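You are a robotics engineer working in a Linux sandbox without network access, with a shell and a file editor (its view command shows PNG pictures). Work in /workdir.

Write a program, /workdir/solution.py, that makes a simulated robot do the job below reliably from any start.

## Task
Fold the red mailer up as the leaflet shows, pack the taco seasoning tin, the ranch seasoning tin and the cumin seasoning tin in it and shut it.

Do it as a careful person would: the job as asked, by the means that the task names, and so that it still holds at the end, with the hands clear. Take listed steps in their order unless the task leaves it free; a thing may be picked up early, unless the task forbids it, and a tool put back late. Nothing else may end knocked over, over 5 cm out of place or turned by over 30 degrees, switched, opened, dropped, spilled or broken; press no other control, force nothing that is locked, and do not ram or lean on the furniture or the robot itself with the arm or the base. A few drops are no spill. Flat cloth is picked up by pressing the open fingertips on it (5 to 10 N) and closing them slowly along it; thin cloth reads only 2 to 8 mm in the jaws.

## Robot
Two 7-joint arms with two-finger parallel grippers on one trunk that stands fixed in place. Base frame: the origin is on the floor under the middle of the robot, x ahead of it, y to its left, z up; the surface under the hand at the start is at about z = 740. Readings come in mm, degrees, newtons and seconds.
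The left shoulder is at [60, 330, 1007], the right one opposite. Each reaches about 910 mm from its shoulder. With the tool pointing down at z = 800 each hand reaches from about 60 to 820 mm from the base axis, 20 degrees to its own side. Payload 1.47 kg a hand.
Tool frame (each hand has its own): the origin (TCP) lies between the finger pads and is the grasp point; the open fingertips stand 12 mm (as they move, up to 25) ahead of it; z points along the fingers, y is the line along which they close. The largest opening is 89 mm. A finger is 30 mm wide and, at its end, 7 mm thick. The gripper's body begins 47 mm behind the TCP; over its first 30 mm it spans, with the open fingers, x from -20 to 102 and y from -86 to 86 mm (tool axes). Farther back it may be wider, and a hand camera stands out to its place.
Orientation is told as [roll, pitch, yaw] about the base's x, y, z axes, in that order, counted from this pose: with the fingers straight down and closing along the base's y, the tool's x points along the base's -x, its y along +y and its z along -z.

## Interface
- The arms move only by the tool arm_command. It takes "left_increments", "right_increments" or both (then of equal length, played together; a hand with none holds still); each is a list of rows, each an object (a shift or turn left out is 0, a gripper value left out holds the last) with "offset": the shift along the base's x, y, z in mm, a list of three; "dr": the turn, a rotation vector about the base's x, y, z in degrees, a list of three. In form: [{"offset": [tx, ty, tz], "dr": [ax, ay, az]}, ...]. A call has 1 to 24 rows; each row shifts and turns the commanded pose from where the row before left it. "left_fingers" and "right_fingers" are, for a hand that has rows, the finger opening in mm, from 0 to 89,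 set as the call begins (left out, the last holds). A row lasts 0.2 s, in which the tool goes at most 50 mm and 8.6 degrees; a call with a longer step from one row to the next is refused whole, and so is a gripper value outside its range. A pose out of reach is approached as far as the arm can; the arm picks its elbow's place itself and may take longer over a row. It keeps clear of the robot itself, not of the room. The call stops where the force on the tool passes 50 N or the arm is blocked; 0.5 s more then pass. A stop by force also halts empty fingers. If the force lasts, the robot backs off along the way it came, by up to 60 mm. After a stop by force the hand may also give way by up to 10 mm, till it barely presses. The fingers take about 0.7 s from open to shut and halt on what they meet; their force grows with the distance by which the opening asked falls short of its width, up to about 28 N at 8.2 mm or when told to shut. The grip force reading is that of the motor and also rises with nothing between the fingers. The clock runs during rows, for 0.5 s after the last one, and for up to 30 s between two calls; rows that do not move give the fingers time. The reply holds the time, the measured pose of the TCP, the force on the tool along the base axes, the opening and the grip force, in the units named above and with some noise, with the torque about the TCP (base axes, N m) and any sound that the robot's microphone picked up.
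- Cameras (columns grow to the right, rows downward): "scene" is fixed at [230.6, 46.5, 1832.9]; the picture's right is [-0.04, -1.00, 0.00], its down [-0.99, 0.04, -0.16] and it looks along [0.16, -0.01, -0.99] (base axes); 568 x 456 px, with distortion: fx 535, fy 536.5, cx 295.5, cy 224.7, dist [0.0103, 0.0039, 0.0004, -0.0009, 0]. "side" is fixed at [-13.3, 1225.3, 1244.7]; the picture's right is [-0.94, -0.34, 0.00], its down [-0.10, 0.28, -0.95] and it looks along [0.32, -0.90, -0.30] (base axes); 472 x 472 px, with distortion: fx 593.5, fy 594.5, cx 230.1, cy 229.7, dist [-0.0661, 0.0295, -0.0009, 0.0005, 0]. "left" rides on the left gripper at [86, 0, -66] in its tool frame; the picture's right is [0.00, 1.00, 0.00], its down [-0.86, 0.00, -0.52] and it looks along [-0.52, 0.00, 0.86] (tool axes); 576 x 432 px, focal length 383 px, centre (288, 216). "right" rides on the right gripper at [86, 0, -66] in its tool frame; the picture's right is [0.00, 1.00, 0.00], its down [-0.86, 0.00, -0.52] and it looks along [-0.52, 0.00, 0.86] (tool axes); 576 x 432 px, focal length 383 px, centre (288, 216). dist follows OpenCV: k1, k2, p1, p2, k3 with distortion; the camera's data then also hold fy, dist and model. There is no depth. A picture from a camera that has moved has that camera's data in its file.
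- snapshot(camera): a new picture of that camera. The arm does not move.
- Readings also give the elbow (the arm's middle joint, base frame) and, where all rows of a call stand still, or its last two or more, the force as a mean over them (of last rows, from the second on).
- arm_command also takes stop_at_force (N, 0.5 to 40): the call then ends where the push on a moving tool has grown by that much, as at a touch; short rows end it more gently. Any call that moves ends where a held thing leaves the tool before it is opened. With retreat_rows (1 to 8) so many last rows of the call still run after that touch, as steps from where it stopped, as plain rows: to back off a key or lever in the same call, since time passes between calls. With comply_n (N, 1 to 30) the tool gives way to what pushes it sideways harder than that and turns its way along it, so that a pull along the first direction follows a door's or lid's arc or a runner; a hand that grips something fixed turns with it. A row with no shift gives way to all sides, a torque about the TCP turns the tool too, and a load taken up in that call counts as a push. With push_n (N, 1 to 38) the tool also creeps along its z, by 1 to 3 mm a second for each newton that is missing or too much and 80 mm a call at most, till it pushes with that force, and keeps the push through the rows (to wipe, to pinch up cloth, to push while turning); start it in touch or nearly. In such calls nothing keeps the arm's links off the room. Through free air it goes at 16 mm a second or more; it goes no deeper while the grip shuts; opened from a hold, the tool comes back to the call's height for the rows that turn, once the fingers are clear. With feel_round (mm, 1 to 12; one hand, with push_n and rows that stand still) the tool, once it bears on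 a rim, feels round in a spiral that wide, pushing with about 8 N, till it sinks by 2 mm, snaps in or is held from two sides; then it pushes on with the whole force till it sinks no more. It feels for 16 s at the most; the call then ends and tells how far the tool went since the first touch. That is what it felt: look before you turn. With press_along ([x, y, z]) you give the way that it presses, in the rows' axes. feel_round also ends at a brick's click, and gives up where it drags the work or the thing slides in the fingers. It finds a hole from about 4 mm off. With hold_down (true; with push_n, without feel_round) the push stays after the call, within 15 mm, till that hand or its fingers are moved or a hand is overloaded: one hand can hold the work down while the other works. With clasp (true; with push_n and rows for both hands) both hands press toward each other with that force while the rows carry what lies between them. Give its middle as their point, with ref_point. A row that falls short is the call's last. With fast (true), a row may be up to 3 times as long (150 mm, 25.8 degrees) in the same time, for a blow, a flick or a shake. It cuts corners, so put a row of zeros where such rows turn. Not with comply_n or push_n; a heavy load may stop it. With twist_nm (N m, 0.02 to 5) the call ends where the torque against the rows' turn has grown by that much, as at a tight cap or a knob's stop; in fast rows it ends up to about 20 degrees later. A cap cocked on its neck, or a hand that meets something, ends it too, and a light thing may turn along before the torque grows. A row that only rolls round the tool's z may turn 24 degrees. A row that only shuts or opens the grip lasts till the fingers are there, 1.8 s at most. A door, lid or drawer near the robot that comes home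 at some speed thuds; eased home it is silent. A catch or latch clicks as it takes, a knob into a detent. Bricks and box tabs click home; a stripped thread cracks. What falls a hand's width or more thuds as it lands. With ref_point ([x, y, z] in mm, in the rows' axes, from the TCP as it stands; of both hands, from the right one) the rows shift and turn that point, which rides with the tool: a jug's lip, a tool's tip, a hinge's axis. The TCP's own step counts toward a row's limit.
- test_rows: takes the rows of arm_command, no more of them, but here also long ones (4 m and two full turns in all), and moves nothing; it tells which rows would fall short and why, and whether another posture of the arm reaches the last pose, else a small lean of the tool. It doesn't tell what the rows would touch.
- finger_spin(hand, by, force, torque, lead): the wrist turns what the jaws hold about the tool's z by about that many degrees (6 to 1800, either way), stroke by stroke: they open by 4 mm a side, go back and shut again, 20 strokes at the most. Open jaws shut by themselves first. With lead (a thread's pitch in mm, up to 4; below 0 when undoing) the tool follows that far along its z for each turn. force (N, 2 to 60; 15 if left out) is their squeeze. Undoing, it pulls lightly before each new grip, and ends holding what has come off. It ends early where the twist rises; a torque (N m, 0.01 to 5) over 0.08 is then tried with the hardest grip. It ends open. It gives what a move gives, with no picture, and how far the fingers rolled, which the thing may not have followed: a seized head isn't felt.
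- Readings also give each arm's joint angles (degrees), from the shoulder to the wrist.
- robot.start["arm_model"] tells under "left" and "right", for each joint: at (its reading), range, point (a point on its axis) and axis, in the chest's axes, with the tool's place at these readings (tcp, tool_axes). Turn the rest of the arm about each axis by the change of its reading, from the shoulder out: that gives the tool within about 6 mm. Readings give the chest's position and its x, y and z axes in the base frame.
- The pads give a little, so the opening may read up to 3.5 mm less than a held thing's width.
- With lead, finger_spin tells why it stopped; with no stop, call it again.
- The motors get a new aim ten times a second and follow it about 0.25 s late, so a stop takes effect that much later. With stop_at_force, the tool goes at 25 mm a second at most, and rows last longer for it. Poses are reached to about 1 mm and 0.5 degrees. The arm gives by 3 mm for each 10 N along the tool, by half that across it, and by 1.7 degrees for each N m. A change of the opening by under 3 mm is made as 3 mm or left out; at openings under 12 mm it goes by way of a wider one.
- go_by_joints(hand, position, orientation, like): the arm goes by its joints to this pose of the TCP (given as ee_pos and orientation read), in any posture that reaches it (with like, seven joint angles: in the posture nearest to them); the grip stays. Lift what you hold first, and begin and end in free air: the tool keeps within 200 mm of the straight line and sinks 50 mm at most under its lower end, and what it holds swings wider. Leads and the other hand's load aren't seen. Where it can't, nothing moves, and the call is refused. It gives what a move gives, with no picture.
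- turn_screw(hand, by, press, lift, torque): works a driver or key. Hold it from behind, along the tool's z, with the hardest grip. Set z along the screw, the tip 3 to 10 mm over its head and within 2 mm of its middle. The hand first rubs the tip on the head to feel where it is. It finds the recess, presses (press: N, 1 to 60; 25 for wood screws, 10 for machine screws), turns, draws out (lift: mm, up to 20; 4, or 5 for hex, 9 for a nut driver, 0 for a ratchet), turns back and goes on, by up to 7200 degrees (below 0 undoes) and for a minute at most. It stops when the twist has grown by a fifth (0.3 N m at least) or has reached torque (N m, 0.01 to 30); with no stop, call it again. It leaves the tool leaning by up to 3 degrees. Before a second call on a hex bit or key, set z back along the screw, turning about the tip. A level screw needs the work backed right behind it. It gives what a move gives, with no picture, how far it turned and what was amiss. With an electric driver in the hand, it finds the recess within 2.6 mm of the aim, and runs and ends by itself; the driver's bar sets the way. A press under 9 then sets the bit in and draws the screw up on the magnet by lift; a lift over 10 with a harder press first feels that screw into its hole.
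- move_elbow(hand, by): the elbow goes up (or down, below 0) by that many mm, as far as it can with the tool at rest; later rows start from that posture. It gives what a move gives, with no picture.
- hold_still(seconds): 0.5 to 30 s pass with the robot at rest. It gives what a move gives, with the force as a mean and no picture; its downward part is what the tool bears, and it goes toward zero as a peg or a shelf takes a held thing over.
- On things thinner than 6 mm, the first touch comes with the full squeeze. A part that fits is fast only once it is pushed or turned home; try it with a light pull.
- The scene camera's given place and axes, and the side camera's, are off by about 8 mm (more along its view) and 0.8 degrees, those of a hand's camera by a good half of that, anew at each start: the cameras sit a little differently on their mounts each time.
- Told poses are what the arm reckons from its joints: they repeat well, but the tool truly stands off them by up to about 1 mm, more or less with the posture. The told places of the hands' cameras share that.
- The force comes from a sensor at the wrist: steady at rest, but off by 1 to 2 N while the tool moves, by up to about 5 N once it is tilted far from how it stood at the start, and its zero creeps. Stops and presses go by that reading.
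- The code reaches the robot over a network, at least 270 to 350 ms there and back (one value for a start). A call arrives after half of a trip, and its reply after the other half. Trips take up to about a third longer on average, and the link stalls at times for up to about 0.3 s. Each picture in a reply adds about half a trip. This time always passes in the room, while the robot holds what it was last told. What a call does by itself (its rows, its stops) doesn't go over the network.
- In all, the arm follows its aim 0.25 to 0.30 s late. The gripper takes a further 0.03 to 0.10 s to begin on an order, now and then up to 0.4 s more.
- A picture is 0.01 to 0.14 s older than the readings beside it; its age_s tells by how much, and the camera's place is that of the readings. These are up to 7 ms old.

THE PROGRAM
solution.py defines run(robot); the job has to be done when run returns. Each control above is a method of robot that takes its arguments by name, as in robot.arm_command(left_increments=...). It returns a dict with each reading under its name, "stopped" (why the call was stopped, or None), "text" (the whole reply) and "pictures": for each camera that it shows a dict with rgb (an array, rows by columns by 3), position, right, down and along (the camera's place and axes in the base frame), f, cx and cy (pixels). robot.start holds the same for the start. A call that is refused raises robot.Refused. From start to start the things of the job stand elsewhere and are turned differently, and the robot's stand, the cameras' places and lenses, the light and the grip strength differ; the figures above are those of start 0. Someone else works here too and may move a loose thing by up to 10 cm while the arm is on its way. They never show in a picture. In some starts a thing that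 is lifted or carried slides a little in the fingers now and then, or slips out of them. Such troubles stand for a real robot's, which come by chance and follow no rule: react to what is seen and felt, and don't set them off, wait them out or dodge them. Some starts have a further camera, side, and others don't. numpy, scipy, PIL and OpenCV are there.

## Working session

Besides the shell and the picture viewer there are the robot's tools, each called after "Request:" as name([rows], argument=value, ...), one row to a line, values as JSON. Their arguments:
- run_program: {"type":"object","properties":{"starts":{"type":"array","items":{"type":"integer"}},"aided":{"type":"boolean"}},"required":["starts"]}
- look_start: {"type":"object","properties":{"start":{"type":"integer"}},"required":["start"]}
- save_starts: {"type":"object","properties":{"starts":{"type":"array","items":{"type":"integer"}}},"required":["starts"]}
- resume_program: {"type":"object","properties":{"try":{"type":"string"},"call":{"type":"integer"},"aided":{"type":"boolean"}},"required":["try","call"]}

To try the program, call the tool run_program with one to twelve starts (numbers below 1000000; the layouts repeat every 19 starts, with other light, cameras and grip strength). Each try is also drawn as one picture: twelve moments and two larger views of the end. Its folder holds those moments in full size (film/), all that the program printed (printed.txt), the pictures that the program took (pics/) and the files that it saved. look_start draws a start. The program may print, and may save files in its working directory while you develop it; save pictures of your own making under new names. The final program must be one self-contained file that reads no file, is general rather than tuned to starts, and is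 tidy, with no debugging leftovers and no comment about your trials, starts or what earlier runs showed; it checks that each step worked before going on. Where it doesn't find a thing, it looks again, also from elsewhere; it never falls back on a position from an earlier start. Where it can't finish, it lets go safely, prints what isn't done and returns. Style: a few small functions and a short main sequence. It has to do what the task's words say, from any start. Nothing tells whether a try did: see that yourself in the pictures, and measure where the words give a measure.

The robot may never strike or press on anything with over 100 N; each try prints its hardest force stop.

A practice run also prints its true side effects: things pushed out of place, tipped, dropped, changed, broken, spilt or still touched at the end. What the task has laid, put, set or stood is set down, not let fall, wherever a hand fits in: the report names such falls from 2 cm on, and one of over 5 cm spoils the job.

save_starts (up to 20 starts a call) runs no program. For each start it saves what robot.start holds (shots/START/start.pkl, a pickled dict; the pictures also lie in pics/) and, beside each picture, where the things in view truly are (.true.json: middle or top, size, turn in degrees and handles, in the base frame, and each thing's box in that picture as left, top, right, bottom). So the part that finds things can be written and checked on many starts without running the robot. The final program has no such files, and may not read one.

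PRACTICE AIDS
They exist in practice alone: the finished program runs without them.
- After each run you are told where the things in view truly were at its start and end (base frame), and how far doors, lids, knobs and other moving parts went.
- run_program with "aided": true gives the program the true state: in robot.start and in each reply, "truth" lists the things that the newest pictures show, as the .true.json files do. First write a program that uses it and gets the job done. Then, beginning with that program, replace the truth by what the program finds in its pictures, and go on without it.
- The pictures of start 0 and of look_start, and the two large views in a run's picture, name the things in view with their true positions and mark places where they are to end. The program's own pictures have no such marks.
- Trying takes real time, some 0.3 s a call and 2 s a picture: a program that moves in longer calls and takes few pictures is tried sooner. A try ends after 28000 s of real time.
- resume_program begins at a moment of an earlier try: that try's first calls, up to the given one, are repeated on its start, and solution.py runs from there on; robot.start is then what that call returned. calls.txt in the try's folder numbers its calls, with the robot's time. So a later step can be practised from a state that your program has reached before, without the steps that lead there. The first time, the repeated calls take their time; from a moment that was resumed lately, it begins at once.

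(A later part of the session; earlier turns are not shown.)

Request:
run_program(starts=[2,11,3], aided=true)

```text
start 2: the program crashed; ended at 4 s after 2 calls; force stops 0; side effects: none; picture: runs/013_start2/film.png
truly, at the start (base frame, mm): red mailer middle [512.0, -2.0, 741.0], turned -111.0 degrees; taco seasoning tin middle [701.0, 188.0, 757.0], turned -115.0 degrees; red mailer inside top [516.0, -4.0, 743.0], turned -111.0 degrees; ranch seasoning tin middle [651.0, 357.0, 757.0], turned 38.0 degrees; cumin seasoning tin middle [817.0, -230.0, 757.0], turned -176.0 degrees; red mailer right front ear middle [380.0, -87.0, 741.0], turned to -0.0 degrees (shut 90.0, open 0.0); red mailer right outer wall middle [462.0, -128.0, 741.0], turned to 0.0 degrees (shut 90.0, open 0.0); red mailer right wall top middle [450.0, -160.0, 741.0], turned to 0.0 degrees (shut 90.0, open 0.0); red mailer right inner wall middle [437.0, -192.0, 741.0], turned to 0.0 degrees (shut 90.0, open 0.0); red mailer left front ear middle [473.0, 150.0, 741.0], turned to -0.0 degrees (shut 90.0, open 0.0); red mailer front wall middle [426.0, 32.0, 741.0], turned to 0.0 degrees (shut 90.0, open 0.0); red mailer right back ear middle [551.0, -154.0, 741.0], turned to 0.0 degrees (shut 90.0, open 0.0); red mailer left wall top middle [574.0, 156.0, 741.0], turned to 0.0 degrees (shut 90.0, open 0.0); red mailer left outer wall middle [561.0, 123.0, 741.0], turned to 0.0 degrees (shut 90.0, open 0.0); red mailer left inner wall middle [587.0, 188.0, 741.0], turned to 0.0 degrees (shut 90.0, open 0.0); red mailer back wall middle [599.0, -36.0, 741.0], turned to -0.0 degrees (shut 90.0, open 0.0)
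truly, at the end (base frame, mm): red mailer middle [512.0, -2.0, 741.0], turned -111.0 degrees; taco seasoning tin middle [701.0, 188.0, 757.0], turned -115.0 degrees; red mailer inside top [516.0, -4.0, 743.0], turned -111.0 degrees; ranch seasoning tin middle [651.0, 357.0, 757.0], turned 38.0 degrees; cumin seasoning tin middle [817.0, -230.0, 757.0], turned -176.0 degrees; red mailer back wall middle [599.0, -36.0, 741.0], turned to -0.0 degrees (shut 90.0, open 0.0); red mailer right back ear middle [551.0, -154.0, 741.0], turned to 0.0 degrees (shut 90.0, open 0.0); red mailer lid middle [684.0, -70.0, 741.0], turned to -0.0 degrees (shut 90.0, open 0.0); red mailer right outer wall middle [462.0, -128.0, 741.0], turned to 0.0 degrees (shut 90.0, open 0.0); red mailer left back ear middle [644.0, 83.0, 741.0], turned to 0.0 degrees (shut 90.0, open 0.0); red mailer front wall middle [426.0, 32.0, 741.0], turned to 0.0 degrees (shut 90.0, open 0.0); red mailer left outer wall middle [561.0, 123.0, 741.0], turned to 0.0 degrees (shut 90.0, open 0.0); red mailer right wall top middle [450.0, -160.0, 741.0], turned to 0.0 degrees (shut 90.0, open 0.0); red mailer right lid wing middle [642.0, -177.0, 741.0], turned to 0.0 degrees (shut 90.0, open 0.0); red mailer left lid wing middle [727.0, 37.0, 741.0], turned to 0.0 degrees (shut 90.0, open 0.0); red mailer right front ear middle [380.0, -87.0, 741.0], turned to -0.0 degrees (shut 90.0, open 0.0)
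truly, parts that move: red mailer right front ear turns from 90 (shut) to 0 (open) degrees: -0 at the start, -0 to -0 on the way, -0 at the end; red mailer right outer wall turns from 90 (shut) to 0 (open) degrees: 0 at the start, 0 to 0 on the way, 0 at the end; red mailer right wall top turns from 90 (shut) to 0 (open) degrees: 0 at the start, 0 to 0 on the way, 0 at the end; red mailer right inner wall turns from 90 (shut) to 0 (open) degrees: 0 at the start, 0 to 0 on the way, 0 at the end; red mailer left front ear turns from 90 (shut) to 0 (open) degrees: -0 at the start, -0 to -0 on the way, -0 at the end; red mailer front wall turns from 90 (shut) to 0 (open) degrees: 0 at the start, 0 to 0 on the way, 0 at the end; red mailer right back ear turns from 90 (shut) to 0 (open) degrees: 0 at the start, 0 to 0 on the way, 0 at the end; red mailer left wall top turns from 90 (shut) to 0 (open) degrees: 0 at the start, 0 to 0 on the way, 0 at the end
[ 34.  58.   0.  37.   4. 105.  14.] 0.0 [34.3, 57.2, -0.7, 37.2, 4.8, 105.0, 13.4]
1 4s/6 joints L(9.4,47.0,165.4)F(-0.2,0.2,0.3) box[0 0 1]/-111/t0 
Traceback (most recent call last):
  File "solution.py", line 120, in run
    b.joints(R,P(Lr+6,200))
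    ~~~~~~~~^^^^^^^^^^^^^^^
  File "solution.py", line 103, in joints
    s.last=s.r.go_by_joints(hand=h,position=[float(x) for x in pose[0]],orientation=R2ori(pose[1]),like=[float(x) for x in q]); s.n+=1
           ~~~~~~~~~~~~~~~~^^^^^^^^^^^^^^^^^^^^^^^^^^^^^^^^^^^^^^^^^^^^^^^^^^^^^^^^^^^^^^^^^^^^^^^^^^^^^^^^^^^^^^^^^^^^^^^^^^^
Refused: it found no way there; nothing moved

start 11: the program ran to its end; ended at 63 s after 26 calls; force stops 0; side effects: kit box is still touched; picture: runs/013_start11/film.png
truly, at the start (base frame, mm): red mailer middle [448.0, 17.0, 741.0], turned -97.0 degrees; taco seasoning tin middle [744.0, 251.0, 757.0], turned -36.0 degrees; red mailer inside top [452.0, 16.0, 743.0], turned -97.0 degrees; ranch seasoning tin middle [614.0, 229.0, 757.0], turned -119.0 degrees; cumin seasoning tin middle [521.0, -308.0, 757.0], turned 75.0 degrees; red mailer right wall top middle [427.0, -152.0, 741.0], turned to 0.0 degrees (shut 90.0, open 0.0); red mailer right inner wall middle [423.0, -186.0, 741.0], turned to 0.0 degrees (shut 90.0, open 0.0); red mailer right outer wall middle [431.0, -117.0, 741.0], turned to 0.0 degrees (shut 90.0, open 0.0); red mailer right back ear middle [523.0, -121.0, 741.0], turned to 0.0 degrees (shut 90.0, open 0.0); red mailer right front ear middle [341.0, -99.0, 741.0], turned to -0.0 degrees (shut 90.0, open 0.0); red mailer right lid wing middle [618.0, -120.0, 741.0], turned to 0.0 degrees (shut 90.0, open 0.0); red mailer back wall middle [540.0, 6.0, 741.0], turned to -0.0 degrees (shut 90.0, open 0.0); red mailer front wall middle [355.0, 28.0, 741.0], turned to 0.0 degrees (shut 90.0, open 0.0); red mailer lid middle [631.0, -5.0, 741.0], turned to -0.0 degrees (shut 90.0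, open 0.0); red mailer left outer wall middle [464.0, 151.0, 741.0], turned to 0.0 degrees (shut 90.0, open 0.0); red mailer left back ear middle [554.0, 132.0, 741.0], turned to 0.0 degrees (shut 90.0, open 0.0)
truly, at the end (base frame, mm): red mailer middle [449.0, 16.0, 741.0], turned -97.0 degrees; taco seasoning tin middle [744.0, 251.0, 757.0], turned -36.0 degrees; red mailer inside top [453.0, 16.0, 743.0], turned -97.0 degrees; ranch seasoning tin middle [614.0, 229.0, 757.0], turned -119.0 degrees; cumin seasoning tin middle [521.0, -308.0, 757.0], turned 75.0 degrees; red mailer right inner wall middle [426.0, -168.0, 775.0], turned to 6.6 degrees (shut 90.0, open 0.0); red mailer right wall top middle [428.0, -151.0, 745.0], turned to 52.1 degrees (shut 90.0, open 0.0); red mailer back wall middle [541.0, 5.0, 741.0], turned to 0.0 degrees (shut 90.0, open 0.0); red mailer front wall middle [356.0, 28.0, 742.0], turned to 0.0 degrees (shut 90.0, open 0.0); red mailer right outer wall middle [432.0, -118.0, 742.0], turned to 0.9 degrees (shut 90.0, open 0.0); red mailer left outer wall middle [465.0, 150.0, 742.0], turned to 0.0 degrees (shut 90.0, open 0.0); red mailer left back ear middle [555.0, 132.0, 742.0], turned to 0.0 degrees (shut 90.0, open 0.0); red mailer left front ear middle [373.0, 154.0, 742.0], turned to 0.0 degrees (shut 90.0, open 0.0); red mailer right front ear middle [342.0, -99.0, 742.0], turned to 0.0 degrees (shut 90.0, open 0.0); red mailer right back ear middle [524.0, -121.0, 742.0], turned to 0.0 degrees (shut 90.0, open 0.0); red mailer left wall top middle [469.0, 185.0, 742.0], turned to -0.0 degrees (shut 90.0, open 0.0)
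truly, parts that move: red mailer right wall top turns from 90 (shut) to 0 (open) degrees: 0 at the start, 0 to 102.5 on the way, 52.1 at the end; red mailer right inner wall turns from 90 (shut) to 0 (open) degrees: 0 at the start, 0 to 18.8 on the way, 6.6 at the end; red mailer right outer wall turns from 90 (shut) to 0 (open) degrees: 0 at the start, 0 to 9.5 on the way, 0.9 at the end; red mailer right back ear turns from 90 (shut) to 0 (open) degrees: 0 at the start, 0 to 0 on the way, 0 at the end; red mailer right front ear turns from 90 (shut) to 0 (open) degrees: -0 at the start, -0 to -0 on the way, 0 at the end; red mailer right lid wing turns from 90 (shut) to 0 (open) degrees: 0 at the start, 0 to 0 on the way, 0 at the end; red mailer back wall turns from 90 (shut) to 0 (open) degrees: -0 at the start, -0 to -0 on the way, 0 at the end; red mailer front wall turns from 90 (shut) to 0 (open) degrees: 0 at the start, 0 to 0 on the way, 0 at the end
[ 33.   2.  -1. 125.  19.  48. 102.] 0.0 [20.4, 2.5, 11.2, 125.2, 18.0, 47.3, 103.2]
1 3s/5 joints L(-21.4,-0.0,165.4)F(0.4,-0.1,0.2) box[0 0 1]/-97/t0 
[ 15. -19.   0. 137.   0.  62. 112.] 0.0 [15.8, -19.2, -1.0, 137.0, -0.5, 62.1, 112.0]
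2 9s/14 joints R(255.8,0.1,213.1)F(0.2,0.2,-0.1) box[0 0 1]/-97/t0 
4 13s/27 hold L(-19.7,2.0,7.1)F(-4.0,-8.4,30.2) box[0 0 1]/-97/t0 
5 15s/33 touch R(255.4,-0.9,1.1)F(0.4,0.7,2.0) box[0 0 1]/-97/t0 
7 17s/41 near R(250.8,-0.2,1.0)F(3.1,-0.6,6.1) box[0 0 1]/-97/t0 
8 19s/49 push R(249.6,0.1,1.0)F(7.5,-1.0,7.4) box[0 0 1]/-97/t0 
9 20s/58 lift8 R(249.3,-0.1,7.6)F(6.9,3.2,-0.1) Ri=0 Ro=2 Rt=1 box[0 0 1]/-97/t0 
10 22s/66 lift16 R(248.4,-0.1,16.9)F(5.5,2.4,0.3) Ri=4 Ro=3 Rt=4 box[0 0 1]/-97/t0 
11 24s/74 lift28 R(244.6,-0.3,29.8)F(7.5,1.4,1.4) Ri=11 Ro=2 Rt=11 box[0 0 1]/-97/t0 
12 26s/81 lift42 R(236.1,-0.3,43.9)F(5.4,1.7,1.4) Ri=16 Ro=1 Rt=22 box[0 0 1]/-97/t0 
13 28s/88 lift60 R(220.2,-0.0,57.8)F(4.3,-0.3,3.3) Ri=19 Rt=39 box[0 0 1]/-97/t0 
14 29s/94 off R(256.6,0.1,2.0)F(-0.1,0.6,0.1) Ri=4 Rt=14 box[0 0 1]/-97/t0 
15 32s/101 wait L(-19.6,2.4,7.0)F(-3.8,-7.6,29.9) R(256.5,0.0,2.1)F(0.1,0.4,-0.2) Ri=4 Rt=14 box[0 0 1]/-97/t0 
16 33s/105 again R(246.9,-0.5,1.8)F(3.3,0.4,1.0) Ri=4 Rt=13 box[0 0 1]/-97/t0 
17 36s/117 a60 R(216.9,-0.1,43.0)F(2.7,0.3,1.0) Ri=18 Ro=3 Rt=41 box[0 0 1]/-97/t0 
18 38s/126 a90 R(184.7,-0.1,51.5)F(1.8,0.5,0.5) Ri=17 Ro=8 Rt=64 box[0 0 1]/-97/t0 
19 40s/133 a80 R(195.2,-0.6,49.7)F(1.5,-0.0,0.1) Ri=14 Ro=8 Rt=58 box[0 0 1]/-97/t0 
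20 42s/143 a30 R(238.8,-0.7,19.1)F(-0.0,0.2,-0.2) Ri=6 Ro=1 Rt=31 box[0 0 1]/-97/t0 
21 46s/153 wait L(-19.4,2.6,7.0)F(-3.6,-7.2,29.6) R(238.7,-0.5,19.3)F(0.1,0.2,-0.1) Ri=6 Ro=1 Rt=31 box[1 0 1]/-97/t0 
22 50s/169 a120 R(158.3,-0.7,47.8)F(1.6,0.2,0.6) Ri=15 Ro=10 Rt=102 box[1 0 1]/-97/t0 
23 54s/181 a50 R(224.7,-0.9,35.4)F(-0.3,0.4,0.2) Ri=7 Ro=1 Rt=52 box[1 0 1]/-97/t0 
24 55s/187 wait L(-19.3,2.9,7.0)F(-2.8,-6.6,29.3) R(224.6,-0.8,35.5)F(-0.1,0.2,0.1) Ri=7 Ro=1 Rt=52 box[1 0 1]/-97/t0 
25 62s/204 wait L(-19.2,3.0,7.0)F(-2.7,-6.6,29.2) R(224.6,-0.7,35.5)F(-0.1,0.2,0.0) Ri=7 Ro=1 Rt=52 box[1 1 1]/-97/t0 
26 62s/207 x L(-19.2,3.0,7.0)F(-2.7,-6.6,29.2) R(224.6,-0.7,35.5)F(-0.1,0.2,0.0) Ri=7 Ro=1 Rt=52 box[1 1 1]/-97/t0

start 3: the program ran to its end; ended at 63 s after 26 calls; force stops 1, the hardest at 50 N; side effects: kit box is still touched; picture: runs/013_start3/film.png
truly, at the start (base frame, mm): red mailer middle [440.0, -52.0, 741.0], turned -125.0 degrees; taco seasoning tin middle [580.0, 203.0, 757.0], turned -126.0 degrees; red mailer inside top [443.0, -55.0, 743.0], turned -125.0 degrees; ranch seasoning tin middle [726.0, 166.0, 757.0], turned 62.0 degrees; cumin seasoning tin middle [509.0, -378.0, 757.0], turned -104.0 degrees; red mailer left front ear middle [437.0, 105.0, 741.0], turned to -0.0 degrees (shut 90.0, open 0.0); red mailer left wall top middle [536.0, 87.0, 741.0], turned to 0.0 degrees (shut 90.0, open 0.0); red mailer left inner wall middle [556.0, 115.0, 741.0], turned to 0.0 degrees (shut 90.0, open 0.0); red mailer left outer wall middle [517.0, 59.0, 741.0], turned to 0.0 degrees (shut 90.0, open 0.0); red mailer front wall middle [363.0, 1.0, 741.0], turned to 0.0 degrees (shut 90.0, open 0.0); red mailer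 right back ear middle [442.0, -209.0, 741.0], turned to 0.0 degrees (shut 90.0, open 0.0); red mailer right wall top middle [343.0, -192.0, 741.0], turned to 0.0 degrees (shut 90.0, open 0.0); red mailer right outer wall middle [363.0, -163.0, 741.0], turned to 0.0 degrees (shut 90.0, open 0.0); red mailer right inner wall middle [323.0, -220.0, 741.0], turned to 0.0 degrees (shut 90.0, open 0.0); red mailer right lid wing middle [526.0, -253.0, 741.0], turned to 0.0 degrees (shut 90.0, open 0.0); red mailer left back ear middle [588.0, 0.0, 741.0], turned to 0.0 degrees (shut 90.0, open 0.0)
truly, at the end (base frame, mm): red mailer middle [420.0, -38.0, 741.0], turned -125.0 degrees; taco seasoning tin middle [580.0, 203.0, 757.0], turned -126.0 degrees; red mailer inside top [424.0, -40.0, 743.0], turned -125.0 degrees; ranch seasoning tin middle [726.0, 166.0, 757.0], turned 62.0 degrees; cumin seasoning tin middle [509.0, -378.0, 757.0], turned -104.0 degrees; red mailer back wall middle [496.0, -92.0, 742.0], turned to 0.0 degrees (shut 90.0, open 0.0); red mailer tuck flap middle [642.0, -196.0, 742.0], turned to 0.2 degrees (shut 90.0, open 0.0); red mailer front wall middle [345.0, 16.0, 742.0], turned to 0.4 degrees (shut 90.0, open 0.0); red mailer left outer wall middle [499.0, 72.0, 742.0], turned to 0.1 degrees (shut 90.0, open 0.0); red mailer left back ear middle [569.0, 13.0, 742.0], turned to 0.0 degrees (shut 90.0, open 0.0); red mailer right outer wall middle [342.0, -148.0, 742.0], turned to 0.1 degrees (shut 90.0, open 0.0); red mailer lid middle [571.0, -145.0, 742.0], turned to -0.1 degrees (shut 90.0, open 0.0); red mailer right back ear middle [421.0, -195.0, 742.0], turned to 0.2 degrees (shut 90.0, open 0.0); red mailer left wall top middle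 [519.0, 101.0, 742.0], turned to -0.0 degrees (shut 90.0, open 0.0); red mailer left front ear middle [420.0, 119.0, 742.0], turned to 0.0 degrees (shut 90.0, open 0.0); red mailer right front ear middle [272.0, -89.0, 742.0], turned to 0.2 degrees (shut 90.0, open 0.0)
truly, parts that move: red mailer left front ear turns from 90 (shut) to 0 (open) degrees: -0 at the start, -0 to -0 on the way, 0 at the end; red mailer left wall top turns from 90 (shut) to 0 (open) degrees: 0 at the start, 0 to 0 on the way, -0 at the end; red mailer left inner wall turns from 90 (shut) to 0 (open) degrees: 0 at the start, 0 to 0 on the way, 0 at the end; red mailer left outer wall turns from 90 (shut) to 0 (open) degrees: 0 at the start, 0 to 0.3 on the way, 0.1 at the end; red mailer front wall turns from 90 (shut) to 0 (open) degrees: 0 at the start, 0 to 0.4 on the way, 0.4 at the end; red mailer right back ear turns from 90 (shut) to 0 (open) degrees: 0 at the start, 0 to 0.2 on the way, 0.2 at the end; red mailer right wall top turns from 90 (shut) to 0 (open) degrees: 0 at the start, 0 to 0 on the way, 0 at the end; red mailer right outer wall turns from 90 (shut) to 0 (open) degrees: 0 at the start, 0 to 0.1 on the way, 0.1 at the end
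[ 45.   6.   0. 124.  -4.  36.  13.] 0.0 [41.8, 6.1, 3.1, 123.4, -4.8, 35.9, 13.6]
1 4s/7 joints L(-9.3,-1.8,165.2)F(-0.1,-0.2,-0.4) box[0 0 1]/-125/t0 
[ 8. 39. -0. 62.  0. 79. 43.] 0.0 [8.0, 39.0, 0.0, 62.5, 0.1, 78.5, 43.0]
2 9s/15 joints R(0.1,325.1,212.0)F(-0.2,0.1,-0.1) box[0 0 1]/-125/t0 
4 13s/25 hold L(-10.3,2.3,8.7)F(-0.4,-2.2,4.6) box[1 2 1]/-125/t0 STOP stopped in row 5 (left hand): the force on the tool passed i
5 15s/31 touch R(-0.1,323.6,0.6)F(1.5,-1.4,3.5) box[1 2 1]/-125/t0 
7 16s/38 near R(0.2,321.6,0.6)F(0.1,2.4,3.8) box[1 2 1]/-125/t0 
8 18s/47 push R(1.8,315.5,0.5)F(0.6,7.0,2.1) box[ 1 -1  1]/-125/t0 
9 20s/57 lift8 R(1.8,306.7,6.9)F(0.4,5.2,0.1) B=1 Lid=1 box[ 0 -9  1]/-125/t0 
10 22s/66 lift16 R(2.2,296.7,14.3)F(0.5,5.2,-0.2) B=2 Lid=2 box[  0 -19   1]/-125/t0 
11 24s/74 lift28 R(0.2,277.4,23.0)F(-0.0,0.2,0.2) box[  0 -24   1]/-125/t0 
12 26s/80 lift42 R(0.5,248.0,26.2)F(0.1,0.1,0.0) box[  0 -24   1]/-125/t0 
13 27s/85 lift60 R(0.6,214.5,25.4)F(0.0,0.5,-0.2) box[  0 -24   1]/-125/t0 
14 30s/92 off R(0.5,326.4,0.7)F(-0.5,0.0,-0.1) box[  0 -24   1]/-125/t0 
15 32s/98 wait L(-10.2,2.4,9.0)F(-0.1,-2.0,5.5) R(0.4,326.7,1.4)F(-0.1,-0.1,0.0) box[  0 -24   1]/-125/t0 
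16 34s/102 again R(0.3,315.5,1.0)F(0.4,0.1,0.0) box[  0 -24   1]/-125/t0 
17 36s/111 a60 R(0.2,291.5,42.6)F(-0.3,0.2,0.1) box[  0 -24   1]/-125/t0 
18 38s/117 a90 R(-0.2,260.2,50.7)F(-0.3,0.1,-0.1) box[  0 -24   1]/-125/t0 
19 40s/123 a80 R(-0.4,271.1,50.1)F(0.1,-0.2,0.2) box[  0 -24   1]/-125/t0 
20 42s/130 a30 R(-0.3,313.9,19.3)F(0.0,-0.4,0.3) box[  0 -24   1]/-125/t0 
21 46s/141 wait L(-10.2,2.5,9.0)F(-0.0,-1.7,5.2) R(-0.3,313.9,19.3)F(0.0,-0.2,0.3) box[  0 -24   1]/-125/t0 
22 50s/155 a120 R(-0.3,233.3,48.1)F(0.1,0.1,0.2) box[  0 -24   1]/-125/t0 
23 54s/166 a50 R(-0.4,300.6,35.6)F(-0.1,-0.1,-0.1) box[  0 -24   1]/-125/t0 
24 56s/172 wait L(-10.2,2.6,9.0)F(0.1,-1.5,5.3) R(-0.3,300.5,35.6)F(-0.0,-0.1,0.0) box[  0 -24   1]/-125/t0 
25 62s/188 wait L(-10.1,2.7,9.0)F(-0.1,-1.4,5.0) R(-0.3,300.5,35.7)F(-0.1,-0.1,0.1) box[  0 -24   1]/-125/t0 
26 62s/191 x L(-10.1,2.7,9.0)F(-0.1,-1.4,5.0) R(-0.3,300.5,35.7)F(-0.1,-0.1,0.1) box[  0 -24   1]/-125/t0
```

```bash
cd /workdir && ls && cat lib.py && cat e.py && cat m.sh
```

```text
e.py
kin.py
lib.py
m.sh
pics
runs
shots
solution.py
start0
tools.py
v
import numpy as np
from scipy.spatial.transform import Rotation as Rot
DOWN = np.diag([-1.,1,-1])
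def rot(axis,deg): 
    a=np.array(axis,float); return Rot.from_rotvec(a/np.linalg.norm(a)*deg,degrees=True).as_matrix()
def ori2R(o): return Rot.from_euler('xyz',o,degrees=True).as_matrix()@DOWN
def unit(v): v=np.array(v,float); return v/np.linalg.norm(v)
X,Y,Z=np.eye(3)
def tipz(w): return float(np.interp(w,[0,30,45,60,75,89],[23.3,22.9,21.5,19.3,15.7,10.3]))
SHORT={'back wall':'B','front wall':'F','lid':'Lid','tuck flap':'T','outer wall':'o','wall top':'t','inner wall':'i','back ear':'be','front ear':'fe','lid wing':'w'}
import time
JP=np.array([[0,0,0],[0,0,0],[0,0,293],[52.5,0,293],[-25,0,635.5],[-25,0,635.5],[-101,0,732.5],[-101,0,882.3]],float)
JR=np.array([[-175,175],[-116,118],[-175,175],[-3,181],[-175,175],[-95,178],[-175,175]],float)
SIDE={'right':1,'left':-1}
def fk(h,q):
    R=np.eye(3); t=np.array([60,-330.*SIDE[h],1007]); P=[];A=[]
    for i,d in enumerate(np.radians(q)):
        c,sn=np.cos(d),np.sin(d)
        if i%2: a=Y; r=np.array([[c,0,sn],[0,1,0],[-sn,0,c]])
        else: a=Z*SIDE[h]; sn*=SIDE[h]; r=np.array([[c,-sn,0],[sn,c,0],[0,0,1]])
        P.append(R@JP[i]+t); A.append(R@a); t=t+R@(JP[i]-r@JP[i]); R=R@r
    return R@JP[7]+t,R@np.diag([-1.,-1,1]),np.array(P),np.array(A)
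def ik(h,p,R,q0=None,it=50):
    if q0 is None:
        az=np.degrees(np.arctan2(p[1]+330*SIDE[h],p[0]-60))*SIDE[h]
        best=None
        for j7 in(-120,0,120):
            q,e=ik(h,p,R,[az,0,0,115,0,65,j7],it)
            if best is None or e<best[1]-.1: best=(q,e)
        return best
    q=np.array(q0,float); pref=q.copy()
    for k in range(it):
        p1,R1,P,A=fk(h,q)
        e=np.r_[(p-p1)/200,Rot.from_matrix(R@R1.T).as_rotvec()]
        J=np.vstack([np.cross(A,p1-P).T/200,A.T]); Jp=J.T@np.linalg.inv(J@J.T+1e-4*np.eye(6))
        g=np.radians(pref-q)*np.array([.3,.3,1,.1,.1,.1,0])
        dq=Jp@e+(np.eye(7)-Jp@J)@g*.5*(k<it-8)
        dq*=min(1,.3/max(1e-9,np.abs(dq).max()))
        q=np.clip(q+np.degrees(dq),JR[:,0],JR[:,1])
    return q,np.linalg.norm(e)*200
def R2ori(R): return [float(x) for x in Rot.from_matrix(R@DOWN).as_euler('xyz',degrees=True)]
class Bot:
    def __init__(s,robot):
        s.r=robot; s.last=robot.start; s.cmd={}; s.w={}
        for h in('left','right'): s.sync(h); s.w[h]=s.last[h+'_width']
        s.o=np.array([0,0,740.]); s.B=np.eye(3); s.n=0; s.t0=time.time()
    def sync(s,h): s.cmd[h]=(np.array(s.last[h+'_ee_pos']),ori2R(s.last[h+'_orientation']))
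    def truth(s): return {t['name']:t for t in s.last.get('truth',[])}
    def frame(s):
        m=s.truth()['red mailer']; s.o=np.array([*m['centre'][:2],740.]); s.B=rot(Z,m['yaw'])
    def pose(s,tip,yaw,lean=(0,0),w=0):
        """tip in box frame; yaw as base yaw when box yaw=-90; lean=(toward u, toward v) of the hand's body in degrees"""
        R=rot(Z,yaw+90)@DOWN
        l=np.hypot(*lean)
        if l>0: R=rot([-lean[1],lean[0],0],l)@R
        R=s.B@R
        return s.o+s.B@np.array(tip,float)-R[:,2]*tipz(w),R
    def rows(s,path,mm,deg):
        """path: list of dict hand->(p,R)"""
        hands=sorted({h for q in path for h in q}); cur={h:s.cmd[h] for h in hands}; out={h:[] for h in hands}
        for q in path:
            d={}
            for h in hands:
                p,R=q.get(h,cur[h]); d[h]=(p-cur[h][0],Rot.from_matrix(R@cur[h][1].T).as_rotvec(degrees=True)); cur[h]=(p,R)
            n=max(1,int(np.ceil(max(max(np.linalg.norm(a)/mm,np.linalg.norm(b)/deg) for a,b in d.values())-1e-6)))
            for h in hands: out[h]+=[{'offset':[float(x) for x in d[h][0]/n],'dr':[float(x) for x in d[h][1]/n]}]*n
        return out,cur
    def move(s,path,mm=30,deg=7,fingers=None,tag='',**kw):
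        out,cur=s.rows(path,mm,deg); n=len(next(iter(out.values())))
        for k in range(0,n,24):
            a={h+'_increments':out[h][k:k+24] for h in out}
            for h,f in (fingers or {}).items(): a[h+'_fingers']=f; s.w[h]=f
            s.last=s.r.arm_command(**a,**kw); s.n+=1
            if s.last['stopped']: break
        s.cmd.update(cur)
        for h in out:
            e=np.linalg.norm(np.array(s.last[h+'_ee_pos'])-cur[h][0])
            if s.last['stopped'] or e>6 or 'push_n' in kw: s.sync(h)
            if e>12 and not s.last['stopped'] and 'push_n' not in kw: print('!! short',h,round(e,1),s.last[h+'_joint angles'],s.last['text'][:200].split('\n')[0]); raise SystemExit
        if tag is not None: s.log(tag,list(out))
        return s.last
    def go(s,h,*poses,f=None,**kw): return s.move([{h:p} for p in poses],fingers=None if f is None else {h:f},**kw)
    def shift(s,h,d,**kw):
        p,R=s.cmd[h]; return s.go(h,(p+s.B@np.array(d,float),R),**kw)
    def tip(s,h):
        R=ori2R(s.last[h+'_orientation']); return s.B.T@(np.array(s.last[h+'_ee_pos'])+R[:,2]*tipz(s.last[h+'_width'])-s.o)
    def angles(s):
        o=[]
        for n,t in sorted(s.truth().items()):
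            if 'now' in t and abs(t['now'])>.4:
                n=n[11:]; p=''
                for k in('left ','right '):
                    if n.startswith(k): p=k[0].upper(); n=n[len(k):]
                o.append(f"{p}{SHORT[n]}={t['now']:.0f}")
        m=s.truth().get('red mailer')
        if m: o.append('box%s/%.0f/t%s'%(np.round(s.B.T@(np.array(m['centre'])-s.o)).astype(int),m['yaw'],m['tilt']))
        return ' '.join(o)
    def log(s,tag,hands=('left','right')):
        f=lambda v:'('+','.join('%.1f'%x for x in v)+')'
        print(s.n,'%.0fs/%.0f'%(s.last['t'],time.time()-s.t0),tag,*[f"{h[0].upper()}{f(s.tip(h))}F{f(s.B.T@np.array(s.last[h+'_wrist_force']))}" for h in hands],s.angles(),('STOP '+str(s.last['stopped'])[:60]) if s.last['stopped'] else '')
    def joints(s,h,pose,tag='joints'):
        q,e=ik(h,*pose)
        s.last=s.r.go_by_joints(hand=h,position=[float(x) for x in pose[0]],orientation=R2ori(pose[1]),like=[float(x) for x in q]); s.n+=1
        s.sync(h); print(np.round(q),round(e,1),s.last[h+'_joint angles']); s.log(tag,[h])
    def snap(s,c):
        r=s.r.snapshot(camera=c); s.n+=1
        if 'truth' in r: s.last['truth']=r['truth']
        return r['pictures'][c]
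    def wait(s,t,tag='wait'):
        s.last=s.r.hold_still(seconds=t); s.n+=1; s.log(tag)
L,R='left','right'
def run(robot):
    b=Bot(robot); b.frame()
    kind={512:'front',448:'side',440:'tuck'}[int(b.o[0])]
    if kind=='front': h0=np.array([32,-61.5,1.5]); d=-Y; Lr=63; yaw=0; hold=b.pose((10,45,9),180,(0,20),w=70); N=13
    elif kind=='side': h0=np.array([170,0,1.5]); d=X; Lr=65; yaw=-270; hold=b.pose((-20,0,9),270,(-15,0),w=70); N=7
    else: h0=np.array([0,244,1.5]); d=Y; Lr=60; yaw=-180; hold=b.pose((-10,0,9),180,(0,-15),w=70); N=11
    def P(r,z): return b.pose(h0*[1,1,0]+d*(r+15)+Z*z,yaw)
    b.joints(L,(hold[0]+Z*150,hold[1]))
    b.joints(R,P(Lr+6,200))
    b.move([{L:hold,R:P(Lr+5,1.5)}],fingers={L:70,R:0},tag=None)
    b.go(L,*[b.cmd[L]]*8,push_n=30,hold_down=True,press_along=[0,0,-1],tag='hold')
    b.go(R,*[b.cmd[R]]*5,push_n=3,press_along=[0,0,-1],tag='touch')
    z=b.tip(R)[2]
    b.snap('scene')
    b.go(R,P(Lr,z-.5),tag='near')
    def pa(a): return [float(x) for x in b.B@(-d*np.cos(np.radians(a))-Z*np.sin(np.radians(a)))]
    b.go(R,*[b.cmd[R]]*5,push_n=N,press_along=pa(0),tag='push')
    r0=(b.tip(R)-h0)@d-15
    def arc(a): return np.array([Lr*np.cos(np.radians(a)),Lr*np.sin(np.radians(a))])
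    def seg(a0,a1):
        p,Rm=b.cmd[R]; A=np.linspace(a0,a1,6)[1:]
        b.go(R,*[(p+b.B@(d*(arc(a)-arc(a0))[0]+Z*(arc(a)-arc(a0))[1]),Rm) for a in A],push_n=N,press_along=pa(a0*.8),tag=f'lift{a1}')
    for a0,a1 in ((0,8),(8,16),(16,28),(28,42),(42,60)): seg(a0,a1)
    b.go(R,P(Lr+8,z+60),P(Lr+8,z+1),tag='off'); b.wait(2)
    def at(a,Lr=63):
        c,s=np.cos(np.radians(a)),np.sin(np.radians(a))
        if a<=90: return P(Lr*c+1.5*s,max(Lr*s-12,Lr*s*.5))
        return P(53*c+1.5*s,53*s+1.5-1.5*c)
    def sweep(a0,a1): b.go(R,*[at(a) for a in np.linspace(a0,a1,2+int(abs(a1-a0)/12))],at(a1),at(a1),mm=12,tag=f'a{a1}')
    b.go(R,P(Lr-3,z+1),tag='again')
    sweep(15,60); 
    sweep(60,90); sweep(90,80); sweep(80,30); b.wait(3)
    sweep(30,120); sweep(120,50); b.wait(1); b.wait(6)
    b.snap('side'); b.log('x')
#!/bin/bash
# m.sh [cols] [scale] [pattern] [run]: mosaic of the program's own pictures in the last run
d=${4:-$(ls -d runs/* | tail -1)}
python3 -c "
from tools import *
import glob,re
p=[x for x in sorted(glob.glob('$d/pics/*.png')) if '/000_' not in x and re.search('${3:-.}',x.split('/')[-1])]
print([x.split('/')[-1][:-4] for x in p]); mosaic(p,'v/a.png',${1:-3},${2:-0.8})"
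```

```bash
cd /workdir && cat tools.py && ls runs && ls shots/14 shots/14/pics && cat shots/14/pics/*scene.true.json | head -150; nproc; free -g; python3 -c "import mujoco" ; pip list 2>/dev/null | head -50
```

```text
import json,cv2,numpy as np
def load(path):
    c=json.load(open(path.replace('.png','.json')))
    c={k:(np.array(v) if isinstance(v,list) else v) for k,v in c.items()}
    c['rgb']=cv2.imread(path)[:,:,::-1].copy()
    return c
def project(c,P):
    d=np.asarray(P,float)-c['position']
    z=d@c['along']; x=d@c['right']/z; y=d@c['down']/z
    if 'dist' in c:
        k1,k2,p1,p2,k3=c['dist']; r2=x*x+y*y; g=1+r2*(k1+r2*(k2+r2*k3))
        x,y=x*g+2*p1*x*y+p2*(r2+2*x*x), y*g+p1*(r2+2*y*y)+2*p2*x*y
    return np.stack([c['cx']+c['f']*x,c['cy']+c.get('fy',c['f'])*y],-1)
def ortho(c,org,yaw,ur,vr,z,s):
    u,v=np.meshgrid(np.arange(ur[0],ur[1],1/s),np.arange(vr[1],vr[0],-1/s))
    a=np.radians(yaw)
    P=np.stack([org[0]+u*np.cos(a)-v*np.sin(a),org[1]+u*np.sin(a)+v*np.cos(a),u*0+z],-1)
    q=project(c,P).astype(np.float32)
    return cv2.remap(c['rgb'],q[...,0],q[...,1],cv2.INTER_CUBIC)
def mosaic(paths,out,cols=3,scale=1,rot=False):
    ims=[cv2.imread(p) for p in paths]
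    if rot: ims=[i[::-1,::-1] for i in ims]
    h=max(i.shape[0] for i in ims); w=max(i.shape[1] for i in ims)
    ims=[np.pad(i,((0,h-i.shape[0]),(0,w-i.shape[1]),(0,0))) for i in ims]
    for i,p in zip(ims,paths): cv2.putText(i,p.split('/')[-1][:-4],(4,16),0,.55,(0,255,255),1)
    while len(ims)%cols: ims.append(np.zeros_like(ims[0]))
    m=np.vstack([np.hstack(ims[k:k+cols]) for k in range(0,len(ims),cols)])
    cv2.imwrite(out,cv2.resize(m,None,fx=scale,fy=scale,interpolation=cv2.INTER_AREA if scale<1 else cv2.INTER_CUBIC))
002_start0
003_start0
004_start0
005_start0
006_start14
007_start14
008_start14
009_start14
010_start1
010_start11
010_start14
011_start11
011_start4
012_start11
012_start3
012_start4
013_start11
013_start2
013_start3
shots/14:
pics
start.pkl

shots/14/pics:
000_left.json
000_left.png
000_left.true.json
000_right.json
000_right.png
000_right.true.json
000_scene.json
000_scene.png
000_scene.true.json
000_side.json
000_side.png
000_side.true.json
{"time_s": 0.0, "things": [{"name": "red mailer", "centre": [385.0, 10.0, 741.0], "size": [206.0, 123.0, 3.0], "yaw": -88.0, "tilt": 0, "foot_top_z": [740.0, 743.0], "box": [278, 243, 375, 325]}, {"name": "taco seasoning tin", "centre": [709.0, 197.0, 757.0], "size": [47.0, 47.0, 34.0], "yaw": -174.0, "tilt": 0, "foot_top_z": [740.0, 774.0], "box": [199, 185, 220, 207]}, {"name": "red mailer inside", "top": [389.0, 11.0, 743.0], "size": [162.0, 96.0], "yaw": -88.0}, {"name": "ranch seasoning tin", "centre": [582.0, 234.0, 757.0], "size": [47.0, 47.0, 34.0], "yaw": 3.0, "tilt": 0, "foot_top_z": [740.0, 774.0], "box": [202, 235, 223, 256]}, {"name": "cumin seasoning tin", "centre": [635.0, -228.0, 757.0], "size": [47.0, 47.0, 34.0], "yaw": 145.0, "tilt": 0, "foot_top_z": [740.0, 774.0], "box": [360, 149, 379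, 170]}, {"name": "red mailer left inner wall", "centre": [377.0, 214.0, 741.0], "handles": [[376.0, 238.0, 741.0]], "moves": "turns", "axis": [1.0, 0.04, 0.0], "pivot": [378.0, 183.0, 741.0], "now": 0.0, "shut_open": [90.0, 0.0], "box": [230, 292, 273, 347]}, {"name": "red mailer left wall top", "centre": [378.0, 180.0, 741.0], "moves": "turns", "axis": [1.0, 0.04, 0.0], "pivot": [378.0, 177.0, 741.0], "now": 0.0, "shut_open": [90.0, 0.0], "box": [253, 291, 275, 336]}, {"name": "red mailer left back ear", "centre": [472.0, 141.0, 741.0], "handles": [[467.0, 163.0, 741.0]], "moves": "turns", "axis": [1.0, 0.04, 0.0], "pivot": [475.0, 114.0, 741.0], "now": 0.0, "shut_open": [90.0, 0.0], "box": [251, 256, 278, 286]}, {"name": "red mailer left outer wall", "centre": [380.0, 145.0, 741.0], "moves": "turns", "axis": [1.0, 0.04, 0.0], "pivot": [381.0, 114.0, 741.0], "now": 0.0, "shut_open": [90.0, 0.0], "box": [254, 278, 300, 337]}, {"name": "red mailer right wall top", "centre": [392.0, -159.0, 741.0], "moves": "turns", "axis": [-1.0, -0.04, 0.0], "pivot": [392.0, -156.0, 741.0], "now": 0.0, "shut_open": [90.0, 0.0], "box": [375, 232, 399, 274]}, {"name": "red mailer left lid wing", "centre": [566.0, 133.0, 741.0], "handles": [[578.0, 156.0, 741.0]], "moves": "turns", "axis": [1.0, 0.04, 0.0], "pivot": [564.0, 110.0, 741.0], "now": 0.0, "shut_open": [90.0, 0.0], "box": [237, 216, 271, 254]}, {"name": "red mailer right outer wall", "centre": [391.0, -124.0, 741.0], "moves": "turns", "axis": [-1.0, -0.04, 0.0], "pivot": [389.0, -93.0, 741.0], "now": 0.0, "shut_open": [90.0, 0.0], "box": [352, 232, 398, 287]}, {"name": "red mailer right back ear", "centre": [482.0, -113.0, 741.0], "handles": [[479.0, -135.0, 741.0]], "moves": "turns", "axis": [-1.0, -0.04, 0.0], "pivot": [483.0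, -86.0, 741.0], "now": 0.0, "shut_open": [90.0, 0.0], "box": [340, 218, 370, 242]}, {"name": "red mailer right inner wall", "centre": [394.0, -194.0, 741.0], "handles": [[395.0, -217.0, 741.0]], "moves": "turns", "axis": [-1.0, -0.04, 0.0], "pivot": [392.0, -163.0, 741.0], "now": 0.0, "shut_open": [90.0, 0.0], "box": [377, 223, 420, 273]}, {"name": "red mailer left front ear", "centre": [288.0, 134.0, 741.0], "handles": [[291.0, 156.0, 741.0]], "moves": "turns", "axis": [1.0, 0.04, 0.0], "pivot": [287.0, 106.0, 741.0], "now": -0.0, "shut_open": [90.0, 0.0], "box": [281, 325, 312, 354]}, {"name": "red mailer right front ear", "centre": [299.0, -121.0, 741.0], "handles": [[304.0, -142.0, 741.0]], "moves": "turns", "axis": [-1.0, -0.04, 0.0], "pivot": [296.0, -93.0, 741.0], "now": -0.0, "shut_open": [90.0, 0.0], "box": [375, 279, 403, 311]}]}2
               total        used        free      shared  buff/cache   available
Mem:               3           0           3           0           0           3
Swap:              0           0           0
```

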